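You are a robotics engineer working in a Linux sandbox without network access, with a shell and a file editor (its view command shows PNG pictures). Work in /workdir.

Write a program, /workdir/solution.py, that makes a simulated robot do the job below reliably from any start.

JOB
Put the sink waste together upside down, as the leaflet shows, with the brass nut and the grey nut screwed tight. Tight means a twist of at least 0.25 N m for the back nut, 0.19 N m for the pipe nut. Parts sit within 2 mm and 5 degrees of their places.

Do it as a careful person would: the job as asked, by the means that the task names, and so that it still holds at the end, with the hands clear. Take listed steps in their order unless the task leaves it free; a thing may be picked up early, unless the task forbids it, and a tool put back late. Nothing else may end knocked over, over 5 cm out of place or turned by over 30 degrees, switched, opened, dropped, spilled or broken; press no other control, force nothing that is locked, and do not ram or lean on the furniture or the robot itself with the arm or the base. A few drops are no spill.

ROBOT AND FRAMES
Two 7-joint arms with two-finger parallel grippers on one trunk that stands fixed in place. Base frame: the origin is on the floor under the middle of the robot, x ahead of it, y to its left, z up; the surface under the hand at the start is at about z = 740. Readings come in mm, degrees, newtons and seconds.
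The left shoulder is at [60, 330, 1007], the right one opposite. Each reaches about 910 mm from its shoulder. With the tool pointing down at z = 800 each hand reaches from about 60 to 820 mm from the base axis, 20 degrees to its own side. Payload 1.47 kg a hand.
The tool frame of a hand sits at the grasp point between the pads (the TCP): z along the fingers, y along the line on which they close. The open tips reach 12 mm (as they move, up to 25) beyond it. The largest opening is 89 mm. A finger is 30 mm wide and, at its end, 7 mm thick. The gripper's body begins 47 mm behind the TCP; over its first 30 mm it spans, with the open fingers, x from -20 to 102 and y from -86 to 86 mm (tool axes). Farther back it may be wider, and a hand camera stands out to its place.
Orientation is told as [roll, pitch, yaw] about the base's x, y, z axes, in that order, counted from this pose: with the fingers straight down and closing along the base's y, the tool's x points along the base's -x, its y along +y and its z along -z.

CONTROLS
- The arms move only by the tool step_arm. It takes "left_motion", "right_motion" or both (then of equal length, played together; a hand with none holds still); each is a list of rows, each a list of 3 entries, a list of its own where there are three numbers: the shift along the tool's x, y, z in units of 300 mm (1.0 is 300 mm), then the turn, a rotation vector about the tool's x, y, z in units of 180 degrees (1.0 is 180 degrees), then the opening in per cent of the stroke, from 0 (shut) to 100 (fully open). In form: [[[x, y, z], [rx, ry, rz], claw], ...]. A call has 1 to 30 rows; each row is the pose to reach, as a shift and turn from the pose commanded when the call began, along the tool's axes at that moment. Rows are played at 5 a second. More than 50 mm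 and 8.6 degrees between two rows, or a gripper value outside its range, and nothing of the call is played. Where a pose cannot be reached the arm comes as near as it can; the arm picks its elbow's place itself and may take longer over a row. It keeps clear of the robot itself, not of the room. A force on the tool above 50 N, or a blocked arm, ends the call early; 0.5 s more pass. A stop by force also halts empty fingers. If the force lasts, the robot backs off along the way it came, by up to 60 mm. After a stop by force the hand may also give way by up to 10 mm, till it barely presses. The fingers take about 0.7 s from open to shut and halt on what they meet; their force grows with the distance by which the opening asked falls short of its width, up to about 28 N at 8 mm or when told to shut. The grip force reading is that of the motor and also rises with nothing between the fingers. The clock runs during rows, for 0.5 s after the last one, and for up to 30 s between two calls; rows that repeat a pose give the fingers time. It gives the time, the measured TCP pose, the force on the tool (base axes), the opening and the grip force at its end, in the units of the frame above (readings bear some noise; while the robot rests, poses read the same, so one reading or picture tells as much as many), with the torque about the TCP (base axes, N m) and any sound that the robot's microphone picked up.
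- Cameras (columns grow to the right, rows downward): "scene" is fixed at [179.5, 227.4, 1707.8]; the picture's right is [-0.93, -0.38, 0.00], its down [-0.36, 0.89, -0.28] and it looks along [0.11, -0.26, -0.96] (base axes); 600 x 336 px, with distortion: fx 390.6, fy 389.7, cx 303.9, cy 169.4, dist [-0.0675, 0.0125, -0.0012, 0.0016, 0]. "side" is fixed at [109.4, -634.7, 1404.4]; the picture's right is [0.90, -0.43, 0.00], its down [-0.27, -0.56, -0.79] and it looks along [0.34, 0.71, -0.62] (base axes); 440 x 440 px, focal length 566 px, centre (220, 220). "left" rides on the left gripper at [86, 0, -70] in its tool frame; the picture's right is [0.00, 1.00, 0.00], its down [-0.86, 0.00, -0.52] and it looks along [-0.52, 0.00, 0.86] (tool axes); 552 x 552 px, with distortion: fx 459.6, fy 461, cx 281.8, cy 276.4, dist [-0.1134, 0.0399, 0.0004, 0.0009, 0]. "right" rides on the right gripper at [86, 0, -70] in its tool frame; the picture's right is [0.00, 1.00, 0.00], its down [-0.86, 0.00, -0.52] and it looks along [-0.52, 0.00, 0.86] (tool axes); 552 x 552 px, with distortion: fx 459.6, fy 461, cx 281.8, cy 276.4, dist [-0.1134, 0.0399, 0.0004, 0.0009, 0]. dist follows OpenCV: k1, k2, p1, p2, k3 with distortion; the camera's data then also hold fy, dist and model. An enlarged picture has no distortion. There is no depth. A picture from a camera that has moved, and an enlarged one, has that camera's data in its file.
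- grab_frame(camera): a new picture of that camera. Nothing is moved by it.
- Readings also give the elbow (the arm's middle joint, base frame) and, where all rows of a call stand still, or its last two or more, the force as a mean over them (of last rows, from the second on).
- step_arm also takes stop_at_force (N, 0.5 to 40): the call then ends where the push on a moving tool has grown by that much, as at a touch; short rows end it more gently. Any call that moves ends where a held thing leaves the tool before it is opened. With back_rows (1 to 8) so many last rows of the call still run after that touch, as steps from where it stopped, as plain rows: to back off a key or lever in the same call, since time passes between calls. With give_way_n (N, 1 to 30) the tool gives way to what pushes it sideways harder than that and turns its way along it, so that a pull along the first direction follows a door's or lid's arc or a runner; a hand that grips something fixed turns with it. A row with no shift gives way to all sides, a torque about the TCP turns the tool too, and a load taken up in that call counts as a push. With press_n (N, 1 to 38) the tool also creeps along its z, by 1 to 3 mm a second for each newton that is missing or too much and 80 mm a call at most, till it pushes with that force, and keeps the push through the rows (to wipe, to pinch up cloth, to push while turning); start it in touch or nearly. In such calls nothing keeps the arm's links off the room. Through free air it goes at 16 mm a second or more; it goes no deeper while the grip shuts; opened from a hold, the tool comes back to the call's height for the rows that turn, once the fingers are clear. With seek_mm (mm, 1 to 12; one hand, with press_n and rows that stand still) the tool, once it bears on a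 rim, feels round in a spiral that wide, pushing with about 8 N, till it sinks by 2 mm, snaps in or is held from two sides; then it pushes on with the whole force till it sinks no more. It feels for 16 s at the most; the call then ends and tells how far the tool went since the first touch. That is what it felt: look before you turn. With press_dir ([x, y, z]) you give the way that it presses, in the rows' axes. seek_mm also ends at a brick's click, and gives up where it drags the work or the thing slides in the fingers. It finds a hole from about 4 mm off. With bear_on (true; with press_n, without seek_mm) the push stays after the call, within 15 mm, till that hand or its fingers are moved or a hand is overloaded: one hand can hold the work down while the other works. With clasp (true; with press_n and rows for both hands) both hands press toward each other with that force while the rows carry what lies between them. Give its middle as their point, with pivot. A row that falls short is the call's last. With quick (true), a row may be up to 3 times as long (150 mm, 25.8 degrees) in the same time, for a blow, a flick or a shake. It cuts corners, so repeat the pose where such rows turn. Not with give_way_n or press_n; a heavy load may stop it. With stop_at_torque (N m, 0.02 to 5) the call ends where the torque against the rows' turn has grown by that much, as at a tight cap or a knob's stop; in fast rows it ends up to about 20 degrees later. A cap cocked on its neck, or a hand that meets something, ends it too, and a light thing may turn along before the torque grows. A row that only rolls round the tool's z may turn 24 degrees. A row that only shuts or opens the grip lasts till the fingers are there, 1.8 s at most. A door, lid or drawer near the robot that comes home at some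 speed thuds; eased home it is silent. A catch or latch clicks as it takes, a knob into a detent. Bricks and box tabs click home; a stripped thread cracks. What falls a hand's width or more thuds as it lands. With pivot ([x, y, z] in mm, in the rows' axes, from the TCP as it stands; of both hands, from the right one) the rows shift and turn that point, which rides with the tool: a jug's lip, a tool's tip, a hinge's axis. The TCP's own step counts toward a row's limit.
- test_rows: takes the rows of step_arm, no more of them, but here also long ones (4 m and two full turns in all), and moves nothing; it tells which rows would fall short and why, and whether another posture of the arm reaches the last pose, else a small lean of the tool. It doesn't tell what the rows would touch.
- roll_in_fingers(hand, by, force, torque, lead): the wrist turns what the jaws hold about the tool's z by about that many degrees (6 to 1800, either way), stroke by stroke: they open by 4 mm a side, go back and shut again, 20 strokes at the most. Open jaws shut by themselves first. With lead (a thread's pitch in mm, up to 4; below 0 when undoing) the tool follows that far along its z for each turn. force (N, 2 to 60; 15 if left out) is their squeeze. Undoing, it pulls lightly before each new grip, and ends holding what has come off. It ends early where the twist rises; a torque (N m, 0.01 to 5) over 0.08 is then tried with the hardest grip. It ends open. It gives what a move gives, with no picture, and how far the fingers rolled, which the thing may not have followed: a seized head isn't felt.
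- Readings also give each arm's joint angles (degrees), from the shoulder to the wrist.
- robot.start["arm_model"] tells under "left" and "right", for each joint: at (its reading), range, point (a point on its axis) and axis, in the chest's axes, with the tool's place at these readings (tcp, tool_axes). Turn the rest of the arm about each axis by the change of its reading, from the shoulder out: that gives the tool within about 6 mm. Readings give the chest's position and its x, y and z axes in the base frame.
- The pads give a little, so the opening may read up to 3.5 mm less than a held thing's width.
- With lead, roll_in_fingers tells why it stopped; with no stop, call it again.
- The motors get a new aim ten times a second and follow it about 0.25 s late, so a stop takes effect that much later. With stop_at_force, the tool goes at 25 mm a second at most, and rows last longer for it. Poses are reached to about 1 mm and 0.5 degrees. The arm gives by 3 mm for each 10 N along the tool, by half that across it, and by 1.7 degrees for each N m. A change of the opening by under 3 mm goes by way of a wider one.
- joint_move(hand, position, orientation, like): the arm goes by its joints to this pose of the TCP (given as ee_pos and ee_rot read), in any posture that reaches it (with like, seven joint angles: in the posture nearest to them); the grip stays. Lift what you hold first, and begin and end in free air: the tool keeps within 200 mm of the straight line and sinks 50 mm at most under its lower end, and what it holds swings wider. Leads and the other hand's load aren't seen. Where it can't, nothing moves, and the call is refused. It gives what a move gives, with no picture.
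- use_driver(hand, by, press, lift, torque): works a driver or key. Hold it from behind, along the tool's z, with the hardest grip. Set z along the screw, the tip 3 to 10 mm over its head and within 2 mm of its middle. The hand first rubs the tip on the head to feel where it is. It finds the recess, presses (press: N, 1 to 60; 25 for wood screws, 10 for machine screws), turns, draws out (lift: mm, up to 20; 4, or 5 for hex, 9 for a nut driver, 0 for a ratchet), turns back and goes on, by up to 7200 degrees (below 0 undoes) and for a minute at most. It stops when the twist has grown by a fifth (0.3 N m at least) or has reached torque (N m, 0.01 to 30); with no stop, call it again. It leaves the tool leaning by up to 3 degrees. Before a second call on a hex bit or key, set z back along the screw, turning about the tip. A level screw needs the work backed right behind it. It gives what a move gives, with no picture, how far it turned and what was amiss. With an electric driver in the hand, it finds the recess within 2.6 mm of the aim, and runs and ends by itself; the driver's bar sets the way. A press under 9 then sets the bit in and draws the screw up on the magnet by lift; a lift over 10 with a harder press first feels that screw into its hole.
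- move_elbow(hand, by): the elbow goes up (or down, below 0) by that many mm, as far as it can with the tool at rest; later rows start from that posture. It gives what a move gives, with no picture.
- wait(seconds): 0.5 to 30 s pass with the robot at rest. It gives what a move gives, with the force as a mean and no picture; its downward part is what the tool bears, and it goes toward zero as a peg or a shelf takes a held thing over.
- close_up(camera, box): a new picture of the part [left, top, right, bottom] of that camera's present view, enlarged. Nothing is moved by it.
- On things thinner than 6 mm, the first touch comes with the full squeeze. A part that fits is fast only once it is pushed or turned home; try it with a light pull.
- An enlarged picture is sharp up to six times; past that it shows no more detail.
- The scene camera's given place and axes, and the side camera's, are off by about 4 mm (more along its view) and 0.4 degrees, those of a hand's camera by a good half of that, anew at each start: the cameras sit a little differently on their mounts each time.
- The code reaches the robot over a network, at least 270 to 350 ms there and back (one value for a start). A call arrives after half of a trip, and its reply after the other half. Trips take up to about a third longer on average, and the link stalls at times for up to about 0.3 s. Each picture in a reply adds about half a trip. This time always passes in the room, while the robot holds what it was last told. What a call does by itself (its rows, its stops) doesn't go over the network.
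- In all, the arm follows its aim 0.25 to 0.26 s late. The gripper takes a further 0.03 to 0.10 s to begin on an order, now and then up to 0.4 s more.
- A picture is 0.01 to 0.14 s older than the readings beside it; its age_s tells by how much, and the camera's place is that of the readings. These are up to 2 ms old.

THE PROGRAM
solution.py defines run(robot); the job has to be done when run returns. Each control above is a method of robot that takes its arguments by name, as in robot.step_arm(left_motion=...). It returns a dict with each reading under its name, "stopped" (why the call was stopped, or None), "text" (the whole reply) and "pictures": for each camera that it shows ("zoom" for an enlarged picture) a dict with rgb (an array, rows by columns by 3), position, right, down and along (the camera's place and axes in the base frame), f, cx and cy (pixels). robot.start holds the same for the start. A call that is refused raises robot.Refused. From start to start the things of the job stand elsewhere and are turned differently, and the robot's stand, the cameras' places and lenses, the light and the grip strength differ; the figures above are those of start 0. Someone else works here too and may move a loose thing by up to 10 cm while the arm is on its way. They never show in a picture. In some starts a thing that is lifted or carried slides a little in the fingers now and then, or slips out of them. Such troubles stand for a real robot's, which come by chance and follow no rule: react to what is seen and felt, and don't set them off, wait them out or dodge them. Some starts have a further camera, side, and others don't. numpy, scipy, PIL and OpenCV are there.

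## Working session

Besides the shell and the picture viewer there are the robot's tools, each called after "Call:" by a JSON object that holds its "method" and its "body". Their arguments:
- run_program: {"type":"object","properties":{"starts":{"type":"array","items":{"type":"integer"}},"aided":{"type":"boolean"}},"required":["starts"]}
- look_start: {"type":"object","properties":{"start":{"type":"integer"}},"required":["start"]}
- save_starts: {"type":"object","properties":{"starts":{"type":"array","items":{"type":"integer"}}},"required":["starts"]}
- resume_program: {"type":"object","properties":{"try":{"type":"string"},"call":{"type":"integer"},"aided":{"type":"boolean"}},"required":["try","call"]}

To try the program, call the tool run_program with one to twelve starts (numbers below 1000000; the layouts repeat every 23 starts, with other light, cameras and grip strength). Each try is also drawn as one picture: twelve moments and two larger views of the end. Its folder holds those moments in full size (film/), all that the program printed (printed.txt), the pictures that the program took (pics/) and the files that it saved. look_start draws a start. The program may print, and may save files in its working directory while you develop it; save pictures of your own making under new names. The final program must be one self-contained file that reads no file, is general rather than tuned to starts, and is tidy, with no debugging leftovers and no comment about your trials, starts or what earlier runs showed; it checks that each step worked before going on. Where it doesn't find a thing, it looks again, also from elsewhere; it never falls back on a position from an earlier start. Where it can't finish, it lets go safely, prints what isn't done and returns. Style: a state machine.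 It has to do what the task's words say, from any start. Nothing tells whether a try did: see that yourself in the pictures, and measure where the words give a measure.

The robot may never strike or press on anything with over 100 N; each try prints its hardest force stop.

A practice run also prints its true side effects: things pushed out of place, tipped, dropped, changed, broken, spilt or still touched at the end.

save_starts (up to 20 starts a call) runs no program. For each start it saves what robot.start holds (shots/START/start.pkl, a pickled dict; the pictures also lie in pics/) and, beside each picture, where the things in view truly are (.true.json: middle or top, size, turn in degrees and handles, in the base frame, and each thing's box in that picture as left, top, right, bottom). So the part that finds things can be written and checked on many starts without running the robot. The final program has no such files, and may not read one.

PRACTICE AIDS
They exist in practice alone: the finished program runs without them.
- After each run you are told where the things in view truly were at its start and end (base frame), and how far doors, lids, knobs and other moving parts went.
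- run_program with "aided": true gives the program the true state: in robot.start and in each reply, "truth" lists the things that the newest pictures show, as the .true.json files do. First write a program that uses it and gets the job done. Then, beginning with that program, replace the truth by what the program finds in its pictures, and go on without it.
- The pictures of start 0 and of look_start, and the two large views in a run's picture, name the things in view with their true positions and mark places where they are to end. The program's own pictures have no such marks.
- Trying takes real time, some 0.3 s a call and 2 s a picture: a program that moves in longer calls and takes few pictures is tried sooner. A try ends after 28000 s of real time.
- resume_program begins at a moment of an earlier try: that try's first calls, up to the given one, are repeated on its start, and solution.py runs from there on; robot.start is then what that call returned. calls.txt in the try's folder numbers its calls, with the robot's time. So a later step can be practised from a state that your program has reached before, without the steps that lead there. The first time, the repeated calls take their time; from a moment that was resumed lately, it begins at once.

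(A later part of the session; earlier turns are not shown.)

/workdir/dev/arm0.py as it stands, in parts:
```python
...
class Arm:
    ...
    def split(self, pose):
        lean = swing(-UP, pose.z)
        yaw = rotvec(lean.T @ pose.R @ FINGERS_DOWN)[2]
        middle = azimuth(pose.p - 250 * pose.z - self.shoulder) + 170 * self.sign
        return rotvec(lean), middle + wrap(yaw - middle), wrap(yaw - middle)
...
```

Call:
{"method": "run_program", "body": {"starts": [216,217,218,219,220,221,222,223,224,225,226,227]}}

```text
start 216: the program ran to its end; ended at 711 s after 282 calls; force stops 0; side effects: none; picture: runs/051_start216/film.png
truly, at the start (base frame, mm): rubber washer middle [430.0, 175.0, 758.0], turned -90.0 degrees; fibre washer middle [335.0, 175.0, 758.0], turned -90.0 degrees; collar seal middle [302.0, 83.0, 755.0], turned 29.0 degrees; tail pipe middle [364.0, -143.0, 795.0], turned 138.0 degrees; trap nut middle [454.0, -222.0, 758.0], turned 103.0 degrees; cone seal middle [364.0, -210.0, 755.0], turned 5.0 degrees; back nut middle [293.0, -47.0, 755.0], turned 93.0 degrees; pipe nut middle [275.0, -171.0, 760.0], turned -117.0 degrees; sink waste middle [380.0, -10.0, 771.0], turned -90.0 degrees; parts board middle [380.0, -10.0, 748.0], turned -90.0 degrees; teal cloth middle [383.0, 334.0, 758.0]; leaflet middle [675.0, -12.0, 873.0], turned -103.0 degrees; orange towel middle [624.0, 346.0, 760.0]; linen tray middle [480.0, -390.0, 763.0], turned -90.0 degrees
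truly, at the end (base frame, mm): rubber washer middle [381.0, -7.0, 753.0], turned -134.0 degrees; fibre washer middle [381.0, -7.0, 758.0], turned -133.0 degrees; collar seal middle [381.0, -7.0, 794.0], turned 46.0 degrees; tail pipe middle [381.0, -6.0, 843.0], turned 126.0 degrees; trap nut middle [381.0, -7.0, 819.0], turned 59.0 degrees; cone seal middle [381.0, -6.0, 820.0], turned -9.0 degrees; back nut middle [382.0, -7.0, 767.0], turned 41.0 degrees; pipe nut middle [382.0, -7.0, 796.0], turned -121.0 degrees; divider middle [390.0, -550.0, 774.0], turned 0.0 degrees; divider middle [390.0, -595.0, 774.0], turned 0.0 degrees; divider middle [390.0, -640.0, 774.0], turned 0.0 degrees; slotted block middle [390.0, -595.0, 749.0], turned 0.0 degrees; teal cloth middle [383.0, 334.0, 758.0]; linen tray middle [480.0, -390.0, 763.0], turned -90.0 degrees
The sink waste is put together, and both nuts are tight.

start 217: the program ran to its end; ended at 781 s after 316 calls; force stops 0; side effects: none; picture: runs/051_start217/film.png
truly, at the start (base frame, mm): rubber washer middle [480.0, 175.0, 758.0], turned -90.0 degrees; fibre washer middle [385.0, 175.0, 758.0], turned -90.0 degrees; collar seal middle [535.0, 54.0, 754.0], turned 39.0 degrees; tail pipe middle [276.0, -164.0, 758.0], turned -87.0 degrees; trap nut middle [425.0, -203.0, 758.0], turned 81.0 degrees; cone seal middle [322.0, 13.0, 753.0], turned -40.0 degrees; back nut middle [509.0, -115.0, 755.0], turned 69.0 degrees; pipe nut middle [508.0, -233.0, 761.0], turned -174.0 degrees; sink waste middle [430.0, -10.0, 771.0], turned -90.0 degrees; parts board middle [430.0, -10.0, 748.0], turned -90.0 degrees; teal cloth middle [433.0, 334.0, 758.0]; leaflet middle [698.0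, -31.0, 873.0], turned -92.0 degrees; linen tray middle [530.0, -390.0, 763.0], turned -90.0 degrees; orange towel middle [674.0, 346.0, 760.0]
truly, at the end (base frame, mm): rubber washer middle [429.0, -2.0, 753.0], turned 84.0 degrees; fibre washer middle [428.0, -3.0, 758.0], turned 96.0 degrees; collar seal middle [429.0, -1.0, 794.0], turned -22.0 degrees; tail pipe middle [428.0, -1.0, 843.0], turned -162.0 degrees; trap nut middle [428.0, -1.0, 819.0], turned 124.0 degrees; cone seal middle [428.0, -1.0, 820.0], turned 8.0 degrees; back nut middle [428.0, -2.0, 767.0], turned -138.0 degrees; pipe nut middle [428.0, -2.0, 796.0], turned 84.0 degrees; divider middle [440.0, -550.0, 774.0], turned 0.0 degrees; divider middle [440.0, -595.0, 774.0], turned 0.0 degrees; divider middle [440.0, -640.0, 774.0], turned 0.0 degrees; slotted block middle [440.0, -595.0, 749.0], turned 0.0 degrees; teal cloth middle [433.0, 334.0, 758.0]; linen tray middle [530.0, -390.0, 763.0], turned -90.0 degrees
Setback: moving the fibre washer: stopped in row 10 (left hand): the held thing left the tool
The sink waste is put together, and both nuts are tight.

start 218: the program ran to its end; ended at 730 s after 298 calls; force stops 0; side effects: none; picture: runs/051_start218/film.png
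truly, at the start (base frame, mm): rubber washer middle [480.0, 225.0, 758.0], turned -90.0 degrees; fibre washer middle [385.0, 225.0, 758.0], turned -90.0 degrees; collar seal middle [306.0, 12.0, 747.0], turned -159.0 degrees; tail pipe middle [424.0, -131.0, 795.0], turned -29.0 degrees; trap nut middle [289.0, -93.0, 750.0], turned -171.0 degrees; cone seal middle [534.0, -167.0, 754.0], turned -173.0 degrees; back nut middle [475.0, 137.0, 755.0], turned -90.0 degrees; pipe nut middle [357.0, 143.0, 761.0], turned -13.0 degrees; sink waste middle [430.0, 40.0, 771.0], turned -90.0 degrees; parts board middle [430.0, 40.0, 748.0], turned -90.0 degrees; teal cloth middle [433.0, 384.0, 758.0]; leaflet middle [717.0, 24.0, 873.0], turned -84.0 degrees; linen tray middle [530.0, -340.0, 763.0], turned -90.0 degrees; orange towel middle [674.0, 396.0, 760.0]
truly, at the end (base frame, mm): rubber washer middle [430.0, 38.0, 753.0], turned -159.0 degrees; fibre washer middle [431.0, 37.0, 758.0], turned -144.0 degrees; collar seal middle [431.0, 38.0, 794.0], turned 134.0 degrees; tail pipe middle [431.0, 37.0, 843.0], turned -47.0 degrees; trap nut middle [432.0, 37.0, 819.0], turned -126.0 degrees; cone seal middle [431.0, 38.0, 820.0], turned -158.0 degrees; back nut middle [431.0, 38.0, 767.0], turned 166.0 degrees; pipe nut middle [431.0, 38.0, 796.0], turned -59.0 degrees; divider middle [440.0, -500.0, 774.0], turned 0.0 degrees; divider middle [440.0, -545.0, 774.0], turned 0.0 degrees; divider middle [440.0, -590.0, 774.0], turned 0.0 degrees; slotted block middle [440.0, -545.0, 749.0], turned 0.0 degrees; teal cloth middle [433.0, 384.0, 758.0]; linen tray middle [530.0, -340.0, 763.0], turned -90.0 degrees
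The sink waste is put together, and both nuts are tight.

start 219: the program ran to its end; ended at 776 s after 320 calls; force stops 0; side effects: none; picture: runs/051_start219/film.png
truly, at the start (base frame, mm): rubber washer middle [430.0, 175.0, 758.0], turned -90.0 degrees; fibre washer middle [335.0, 175.0, 758.0], turned -90.0 degrees; collar seal middle [330.0, 90.0, 755.0], turned -90.0 degrees; tail pipe middle [346.0, -192.0, 795.0], turned 81.0 degrees; trap nut middle [466.0, -28.0, 758.0], turned -58.0 degrees; cone seal middle [290.0, 20.0, 755.0], turned 100.0 degrees; back nut middle [425.0, 87.0, 755.0], turned -90.0 degrees; pipe nut middle [269.0, -214.0, 759.0], turned 145.0 degrees; sink waste middle [380.0, -10.0, 771.0], turned -90.0 degrees; teal cloth middle [383.0, 334.0, 758.0]; leaflet middle [664.0, -2.0, 873.0], turned -86.0 degrees; parts board middle [380.0, -10.0, 748.0], turned -90.0 degrees; orange towel middle [624.0, 346.0, 760.0]; linen tray middle [480.0, -390.0, 763.0], turned -90.0 degrees
truly, at the end (base frame, mm): rubber washer middle [381.0, -4.0, 753.0], turned -175.0 degrees; fibre washer middle [381.0, -3.0, 758.0], turned -161.0 degrees; collar seal middle [381.0, -3.0, 794.0], turned -122.0 degrees; tail pipe middle [381.0, -3.0, 843.0], turned 81.0 degrees; trap nut middle [381.0, -3.0, 819.0], turned -43.0 degrees; cone seal middle [381.0, -4.0, 820.0], turned 105.0 degrees; back nut middle [381.0, -4.0, 767.0], turned 179.0 degrees; pipe nut middle [381.0, -4.0, 796.0], turned 103.0 degrees; divider middle [390.0, -550.0, 774.0], turned 0.0 degrees; divider middle [390.0, -595.0, 774.0], turned 0.0 degrees; divider middle [390.0, -640.0, 774.0], turned 0.0 degrees; slotted block middle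 [390.0, -595.0, 749.0], turned 0.0 degrees; teal cloth middle [383.0, 334.0, 758.0]; linen tray middle [480.0, -390.0, 763.0], turned -90.0 degrees
Setback: the left arm does not get to its place
The sink waste is put together, and both nuts are tight.

start 220: the program ran to its end; ended at 737 s after 289 calls; force stops 0; side effects: none; picture: runs/051_start220/film.png
truly, at the start (base frame, mm): rubber washer middle [430.0, 175.0, 758.0], turned -90.0 degrees; fibre washer middle [335.0, 175.0, 758.0], turned -90.0 degrees; collar seal middle [240.0, 38.0, 747.0], turned -147.0 degrees; tail pipe middle [372.0, -111.0, 795.0], turned -144.0 degrees; trap nut middle [245.0, -207.0, 750.0], turned -90.0 degrees; cone seal middle [368.0, -180.0, 755.0], turned 28.0 degrees; back nut middle [425.0, 87.0, 755.0], turned -90.0 degrees; pipe nut middle [297.0, -67.0, 761.0], turned 10.0 degrees; sink waste middle [380.0, -10.0, 771.0], turned -90.0 degrees; parts board middle [380.0, -10.0, 748.0], turned -90.0 degrees; leaflet middle [652.0, -16.0, 873.0], turned -97.0 degrees; linen tray middle [480.0, -390.0, 763.0], turned -90.0 degrees; teal cloth middle [383.0, 334.0, 758.0]; orange towel middle [624.0, 346.0, 760.0]
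truly, at the end (base frame, mm): rubber washer middle [376.0, -5.0, 753.0], turned -161.0 degrees; fibre washer middle [376.0, -5.0, 758.0], turned -176.0 degrees; collar seal middle [375.0, -6.0, 794.0], turned -138.0 degrees; tail pipe middle [375.0, -6.0, 843.0], turned 177.0 degrees; trap nut middle [376.0, -6.0, 819.0], turned -89.0 degrees; cone seal middle [375.0, -6.0, 820.0], turned 18.0 degrees; back nut middle [375.0, -6.0, 767.0], turned -156.0 degrees; pipe nut middle [375.0, -6.0, 796.0], turned -24.0 degrees; divider middle [390.0, -550.0, 774.0], turned 0.0 degrees; divider middle [390.0, -595.0, 774.0], turned 0.0 degrees; divider middle [390.0, -640.0, 774.0], turned 0.0 degrees; slotted block middle [390.0, -595.0, 749.0], turned 0.0 degrees; teal cloth middle [383.0, 334.0, 758.0]; linen tray middle [480.0, -390.0, 763.0], turned -90.0 degrees
The sink waste is put together, and both nuts are tight.

start 221: the program ran to its end; ended at 690 s after 281 calls; force stops 0; side effects: none; picture: runs/051_start221/film.png
truly, at the start (base frame, mm): rubber washer middle [480.0, 225.0, 758.0], turned -90.0 degrees; fibre washer middle [385.0, 225.0, 758.0], turned -90.0 degrees; collar seal middle [289.0, 62.0, 747.0], turned -91.0 degrees; tail pipe middle [284.0, -12.0, 787.0], turned 87.0 degrees; trap nut middle [499.0, -102.0, 758.0], turned 69.0 degrees; cone seal middle [292.0, -119.0, 747.0], turned 86.0 degrees; back nut middle [475.0, 137.0, 755.0], turned -90.0 degrees; pipe nut middle [404.0, -47.0, 761.0], turned -64.0 degrees; teal cloth middle [433.0, 384.0, 758.0]; sink waste middle [430.0, 40.0, 771.0], turned -90.0 degrees; parts board middle [430.0, 40.0, 748.0], turned -90.0 degrees; linen tray middle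 [530.0, -340.0, 763.0], turned -90.0 degrees; leaflet middle [703.0, 36.0, 873.0], turned -87.0 degrees
truly, at the end (base frame, mm): rubber washer middle [428.0, 41.0, 753.0], turned 158.0 degrees; fibre washer middle [429.0, 41.0, 758.0], turned 128.0 degrees; collar seal middle [428.0, 42.0, 794.0], turned -167.0 degrees; tail pipe middle [428.0, 42.0, 843.0], turned 51.0 degrees; trap nut middle [428.0, 42.0, 819.0], turned 113.0 degrees; cone seal middle [428.0, 42.0, 820.0], turned 99.0 degrees; back nut middle [428.0, 41.0, 767.0], turned 167.0 degrees; pipe nut middle [428.0, 41.0, 796.0], turned -124.0 degrees; divider middle [440.0, -500.0, 774.0], turned 0.0 degrees; divider middle [440.0, -545.0, 774.0], turned 0.0 degrees; divider middle [440.0, -590.0, 774.0], turned 0.0 degrees; slotted block middle [440.0, -545.0, 749.0], turned 0.0 degrees; teal cloth middle [433.0, 384.0, 758.0]; linen tray middle [530.0, -340.0, 763.0], turned -90.0 degrees
The sink waste is put together, and both nuts are tight.

start 222: the program ran to its end; ended at 733 s after 301 calls; force stops 0; side effects: none; picture: runs/051_start222/film.png
truly, at the start (base frame, mm): rubber washer middle [430.0, 175.0, 758.0], turned -90.0 degrees; fibre washer middle [335.0, 175.0, 758.0], turned -90.0 degrees; collar seal middle [230.0, 217.0, 747.0], turned -97.0 degrees; tail pipe middle [478.0, -79.0, 795.0], turned 74.0 degrees; trap nut middle [459.0, -166.0, 758.0], turned -169.0 degrees; cone seal middle [268.0, -73.0, 752.0], turned 1.0 degrees; back nut middle [264.0, 53.0, 753.0], turned -174.0 degrees; pipe nut middle [237.0, -232.0, 753.0], turned -8.0 degrees; sink waste middle [380.0, -10.0, 771.0], turned -90.0 degrees; teal cloth middle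 [383.0, 334.0, 758.0]; parts board middle [380.0, -10.0, 748.0], turned -90.0 degrees; leaflet middle [636.0, -29.0, 873.0], turned -90.0 degrees; orange towel middle [624.0, 346.0, 760.0]
truly, at the end (base frame, mm): rubber washer middle [382.0, -8.0, 753.0], turned 167.0 degrees; fibre washer middle [384.0, -7.0, 758.0], turned 136.0 degrees; collar seal middle [383.0, -9.0, 794.0], turned -180.0 degrees; tail pipe middle [383.0, -8.0, 843.0], turned 20.0 degrees; trap nut middle [384.0, -8.0, 819.0], turned 162.0 degrees; cone seal middle [383.0, -8.0, 820.0], turned 162.0 degrees; back nut middle [383.0, -9.0, 767.0], turned 151.0 degrees; pipe nut middle [383.0, -9.0, 796.0], turned -74.0 degrees; divider middle [390.0, -550.0, 774.0], turned 0.0 degrees; divider middle [390.0, -595.0, 774.0], turned 0.0 degrees; divider middle [390.0, -640.0, 774.0], turned 0.0 degrees; slotted block middle [390.0, -595.0, 749.0], turned 0.0 degrees; teal cloth middle [383.0, 334.0, 758.0]; linen tray middle [480.0, -390.0, 763.0], turned -90.0 degrees
The sink waste is put together, and both nuts are tight.

start 223: the program ran to its end; ended at 725 s after 289 calls; force stops 0; side effects: none; picture: runs/051_start223/film.png
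truly, at the start (base frame, mm): rubber washer middle [480.0, 175.0, 758.0], turned -90.0 degrees; fibre washer middle [385.0, 175.0, 758.0], turned -90.0 degrees; collar seal middle [543.0, -109.0, 752.0], turned -134.0 degrees; tail pipe middle [338.0, -220.0, 795.0], turned 149.0 degrees; trap nut middle [509.0, -204.0, 758.0], turned 83.0 degrees; cone seal middle [295.0, -45.0, 747.0], turned 9.0 degrees; back nut middle [475.0, 87.0, 755.0], turned -90.0 degrees; pipe nut middle [337.0, -123.0, 761.0], turned 28.0 degrees; sink waste middle [430.0, -10.0, 771.0], turned -90.0 degrees; teal cloth middle [433.0, 334.0, 758.0]; parts board middle [430.0, -10.0, 748.0], turned -90.0 degrees; linen tray middle [530.0, -390.0, 763.0], turned -90.0 degrees; leaflet middle [726.0, -37.0, 873.0], turned -97.0 degrees; orange towel middle [674.0, 346.0, 760.0]
truly, at the end (base frame, mm): rubber washer middle [432.0, -9.0, 753.0], turned -171.0 degrees; fibre washer middle [431.0, -8.0, 758.0], turned 158.0 degrees; collar seal middle [431.0, -9.0, 794.0], turned -144.0 degrees; tail pipe middle [431.0, -9.0, 843.0], turned 140.0 degrees; trap nut middle [431.0, -10.0, 819.0], turned 54.0 degrees; cone seal middle [431.0, -9.0, 820.0], turned 28.0 degrees; back nut middle [432.0, -9.0, 767.0], turned -178.0 degrees; pipe nut middle [432.0, -9.0, 796.0], turned 6.0 degrees; divider middle [440.0, -550.0, 774.0], turned 0.0 degrees; divider middle [440.0, -595.0, 774.0], turned 0.0 degrees; divider middle [440.0, -640.0, 774.0], turned 0.0 degrees; slotted block middle [440.0, -595.0, 749.0], turned 0.0 degrees; teal cloth middle [433.0, 334.0, 758.0]; linen tray middle [530.0, -390.0, 763.0], turned -90.0 degrees
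The sink waste is put together, and both nuts are tight.

start 224: the program ran to its end; ended at 749 s after 289 calls; force stops 0; side effects: none; picture: runs/051_start224/film.png
truly, at the start (base frame, mm): rubber washer middle [430.0, 275.0, 758.0], turned -90.0 degrees; fibre washer middle [335.0, 275.0, 758.0], turned -90.0 degrees; collar seal middle [462.0, 91.0, 755.0], turned -134.0 degrees; tail pipe middle [259.0, -82.0, 787.0], turned 167.0 degrees; trap nut middle [359.0, 2.0, 758.0], turned 26.0 degrees; cone seal middle [401.0, -126.0, 755.0], turned 136.0 degrees; back nut middle [425.0, 187.0, 755.0], turned -90.0 degrees; pipe nut middle [242.0, 104.0, 753.0], turned 80.0 degrees; leaflet middle [635.0, 71.0, 873.0], turned -86.0 degrees; sink waste middle [380.0, 90.0, 771.0], turned -90.0 degrees; parts board middle [380.0, 90.0, 748.0], turned -90.0 degrees; teal cloth middle [383.0, 434.0, 758.0]; linen tray middle [480.0, -290.0, 763.0], turned -90.0 degrees; orange towel middle [624.0, 446.0, 760.0]
truly, at the end (base frame, mm): rubber washer middle [376.0, 93.0, 753.0], turned 149.0 degrees; fibre washer middle [376.0, 93.0, 758.0], turned 74.0 degrees; collar seal middle [375.0, 92.0, 794.0], turned -178.0 degrees; tail pipe middle [375.0, 92.0, 843.0], turned 150.0 degrees; trap nut middle [376.0, 92.0, 819.0], turned 41.0 degrees; cone seal middle [375.0, 92.0, 820.0], turned 131.0 degrees; back nut middle [375.0, 92.0, 767.0], turned 83.0 degrees; pipe nut middle [375.0, 92.0, 796.0], turned -13.0 degrees; divider middle [390.0, -540.0, 774.0], turned 0.0 degrees; divider middle [390.0, -495.0, 774.0], turned 0.0 degrees; divider middle [390.0, -450.0, 774.0], turned 0.0 degrees; teal cloth middle [383.0, 434.0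, 758.0]; slotted block middle [390.0, -495.0, 749.0], turned 0.0 degrees; linen tray middle [480.0, -290.0, 763.0], turned -90.0 degrees
The sink waste is put together, and both nuts are tight.

start 225: the program ran to its end; ended at 767 s after 318 calls; force stops 0; side effects: none; picture: runs/051_start225/film.png
truly, at the start (base frame, mm): rubber washer middle [580.0, 125.0, 758.0], turned -90.0 degrees; fibre washer middle [485.0, 125.0, 758.0], turned -90.0 degrees; collar seal middle [396.0, 38.0, 747.0], turned 103.0 degrees; tail pipe middle [614.0, -220.0, 795.0], turned 0.0 degrees; trap nut middle [626.0, -86.0, 758.0], turned -144.0 degrees; cone seal middle [419.0, -157.0, 752.0], turned -165.0 degrees; back nut middle [575.0, 37.0, 755.0], turned -90.0 degrees; pipe nut middle [514.0, -239.0, 761.0], turned 107.0 degrees; sink waste middle [530.0, -60.0, 771.0], turned -90.0 degrees; parts board middle [530.0, -60.0, 748.0], turned -90.0 degrees; teal cloth middle [533.0, 284.0, 758.0]; linen tray middle [630.0, -440.0, 763.0], turned -90.0 degrees
truly, at the end (base frame, mm): rubber washer middle [529.0, -55.0, 753.0], turned -157.0 degrees; fibre washer middle [529.0, -55.0, 758.0], turned 150.0 degrees; collar seal middle [530.0, -56.0, 794.0], turned 65.0 degrees; tail pipe middle [530.0, -56.0, 843.0], turned -9.0 degrees; trap nut middle [530.0, -57.0, 819.0], turned -128.0 degrees; cone seal middle [530.0, -56.0, 820.0], turned -154.0 degrees; back nut middle [530.0, -56.0, 767.0], turned -148.0 degrees; pipe nut middle [530.0, -56.0, 796.0], turned 114.0 degrees; divider middle [540.0, -600.0, 774.0], turned 0.0 degrees; divider middle [540.0, -645.0, 774.0], turned 0.0 degrees; divider middle [540.0, -690.0, 774.0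], turned 0.0 degrees; slotted block middle [540.0, -645.0, 749.0], turned 0.0 degrees
Setback: the fingers did not close on the back nut
The sink waste is put together, and both nuts are tight.

start 226: the program ran to its end; ended at 736 s after 287 calls; force stops 1, the hardest at 50 N; side effects: none; picture: runs/051_start226/film.png
truly, at the start (base frame, mm): rubber washer middle [480.0, 275.0, 758.0], turned -90.0 degrees; fibre washer middle [385.0, 275.0, 758.0], turned -90.0 degrees; collar seal middle [358.0, 114.0, 755.0], turned -89.0 degrees; tail pipe middle [527.0, -95.0, 795.0], turned -4.0 degrees; trap nut middle [394.0, 182.0, 758.0], turned -173.0 degrees; cone seal middle [289.0, -106.0, 747.0], turned 120.0 degrees; back nut middle [491.0, 182.0, 755.0], turned 178.0 degrees; pipe nut middle [324.0, 21.0, 760.0], turned 55.0 degrees; teal cloth middle [433.0, 434.0, 758.0]; sink waste middle [430.0, 90.0, 771.0], turned -90.0 degrees; orange towel middle [674.0, 446.0, 760.0]; parts board middle [430.0, 90.0, 748.0], turned -90.0 degrees; leaflet middle [713.0, 56.0, 873.0], turned -95.0 degrees
truly, at the end (base frame, mm): rubber washer middle [431.0, 88.0, 753.0], turned -3.0 degrees; fibre washer middle [431.0, 87.0, 758.0], turned -18.0 degrees; collar seal middle [431.0, 87.0, 794.0], turned -93.0 degrees; tail pipe middle [430.0, 87.0, 843.0], turned 19.0 degrees; trap nut middle [430.0, 88.0, 819.0], turned 161.0 degrees; cone seal middle [431.0, 88.0, 820.0], turned 153.0 degrees; back nut middle [431.0, 87.0, 767.0], turned -99.0 degrees; pipe nut middle [431.0, 87.0, 796.0], turned 64.0 degrees; divider middle [440.0, -540.0, 774.0], turned 0.0 degrees; divider middle [440.0, -495.0, 774.0], turned 0.0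 degrees; divider middle [440.0, -450.0, 774.0], turned 0.0 degrees; teal cloth middle [433.0, 434.0, 758.0]; slotted block middle [440.0, -495.0, 749.0], turned 0.0 degrees
The sink waste is put together, and both nuts are tight.

start 227: the program ran to its end; ended at 764 s after 305 calls; force stops 0; side effects: none; picture: runs/051_start227/film.png
truly, at the start (base frame, mm): rubber washer middle [580.0, 125.0, 758.0], turned -90.0 degrees; fibre washer middle [485.0, 125.0, 758.0], turned -90.0 degrees; collar seal middle [447.0, -120.0, 755.0], turned -140.0 degrees; tail pipe middle [607.0, -228.0, 795.0], turned -126.0 degrees; trap nut middle [638.0, -41.0, 756.0], turned -5.0 degrees; cone seal middle [388.0, -186.0, 747.0], turned 176.0 degrees; back nut middle [575.0, 37.0, 755.0], turned -90.0 degrees; pipe nut middle [433.0, -30.0, 761.0], turned -153.0 degrees; teal cloth middle [533.0, 284.0, 758.0]; sink waste middle [530.0, -60.0, 771.0], turned -90.0 degrees; parts board middle [530.0, -60.0, 748.0], turned -90.0 degrees; linen tray middle [630.0, -440.0, 763.0], turned -90.0 degrees
truly, at the end (base frame, mm): rubber washer middle [530.0, -57.0, 753.0], turned 174.0 degrees; fibre washer middle [531.0, -57.0, 758.0], turned 143.0 degrees; collar seal middle [531.0, -57.0, 794.0], turned 153.0 degrees; tail pipe middle [531.0, -57.0, 843.0], turned -162.0 degrees; trap nut middle [530.0, -58.0, 819.0], turned -20.0 degrees; cone seal middle [530.0, -58.0, 820.0], turned -154.0 degrees; back nut middle [531.0, -57.0, 767.0], turned 167.0 degrees; pipe nut middle [531.0, -57.0, 796.0], turned 143.0 degrees; divider middle [540.0, -600.0, 774.0], turned 0.0 degrees; divider middle [540.0, -645.0, 774.0], turned 0.0 degrees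; divider middle [540.0, -690.0, 774.0], turned 0.0 degrees; slotted block middle [540.0, -645.0, 749.0], turned 0.0 degrees
The sink waste is put together, and both nuts are tight.
```

```bash
cd /workdir && python - <<'E'
import cv2,numpy as np,glob
ims=[]
for d in sorted(glob.glob('runs/051_*')):
    f=sorted(glob.glob(d+'/pics/*zoom.png'),key=lambda f:int(f.split('/')[-1].split('_')[0]))[-1]
    im=cv2.resize(cv2.imread(f),(330,330),interpolation=cv2.INTER_AREA); cv2.putText(im,d[-3:],(3,18),0,0.7,(0,255,255),2); ims.append(im)
cv2.imwrite('view/ends051.png',np.vstack([np.hstack(ims[i:i+4]) for i in range(0,12,4)]))
for s in (219,225):
    fs=sorted(glob.glob(f'runs/051_start{s}/pics/*.png'),key=lambda f:int(f.split('/')[-1].split('_')[0]))[-40:]
    ims=[]
    for f in fs:
        im=cv2.resize(cv2.imread(f),(150,150),interpolation=cv2.INTER_AREA); cv2.putText(im,f.split('/')[-1][:-4],(3,12),0,0.4,(0,255,255),1); ims.append(im)
    cv2.imwrite(f'view/m{s}.png',np.vstack([np.hstack(ims[i:i+10]) for i in range(0,40,10)]))
cv2.imwrite('view/m219_225.png',np.vstack([cv2.imread('view/m219.png'),np.zeros((12,1500,3),np.uint8),cv2.imread('view/m225.png')]))
E
for s in 217 219 225 226; do echo == $s; grep -v "s step_arm$\|s close_up$\|s grab_frame$\|s joint_move$" runs/051_start$s/calls.txt | cut -c1-170 | head -30; done
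```

```text
== 217
== 219
== 225
== 226
```

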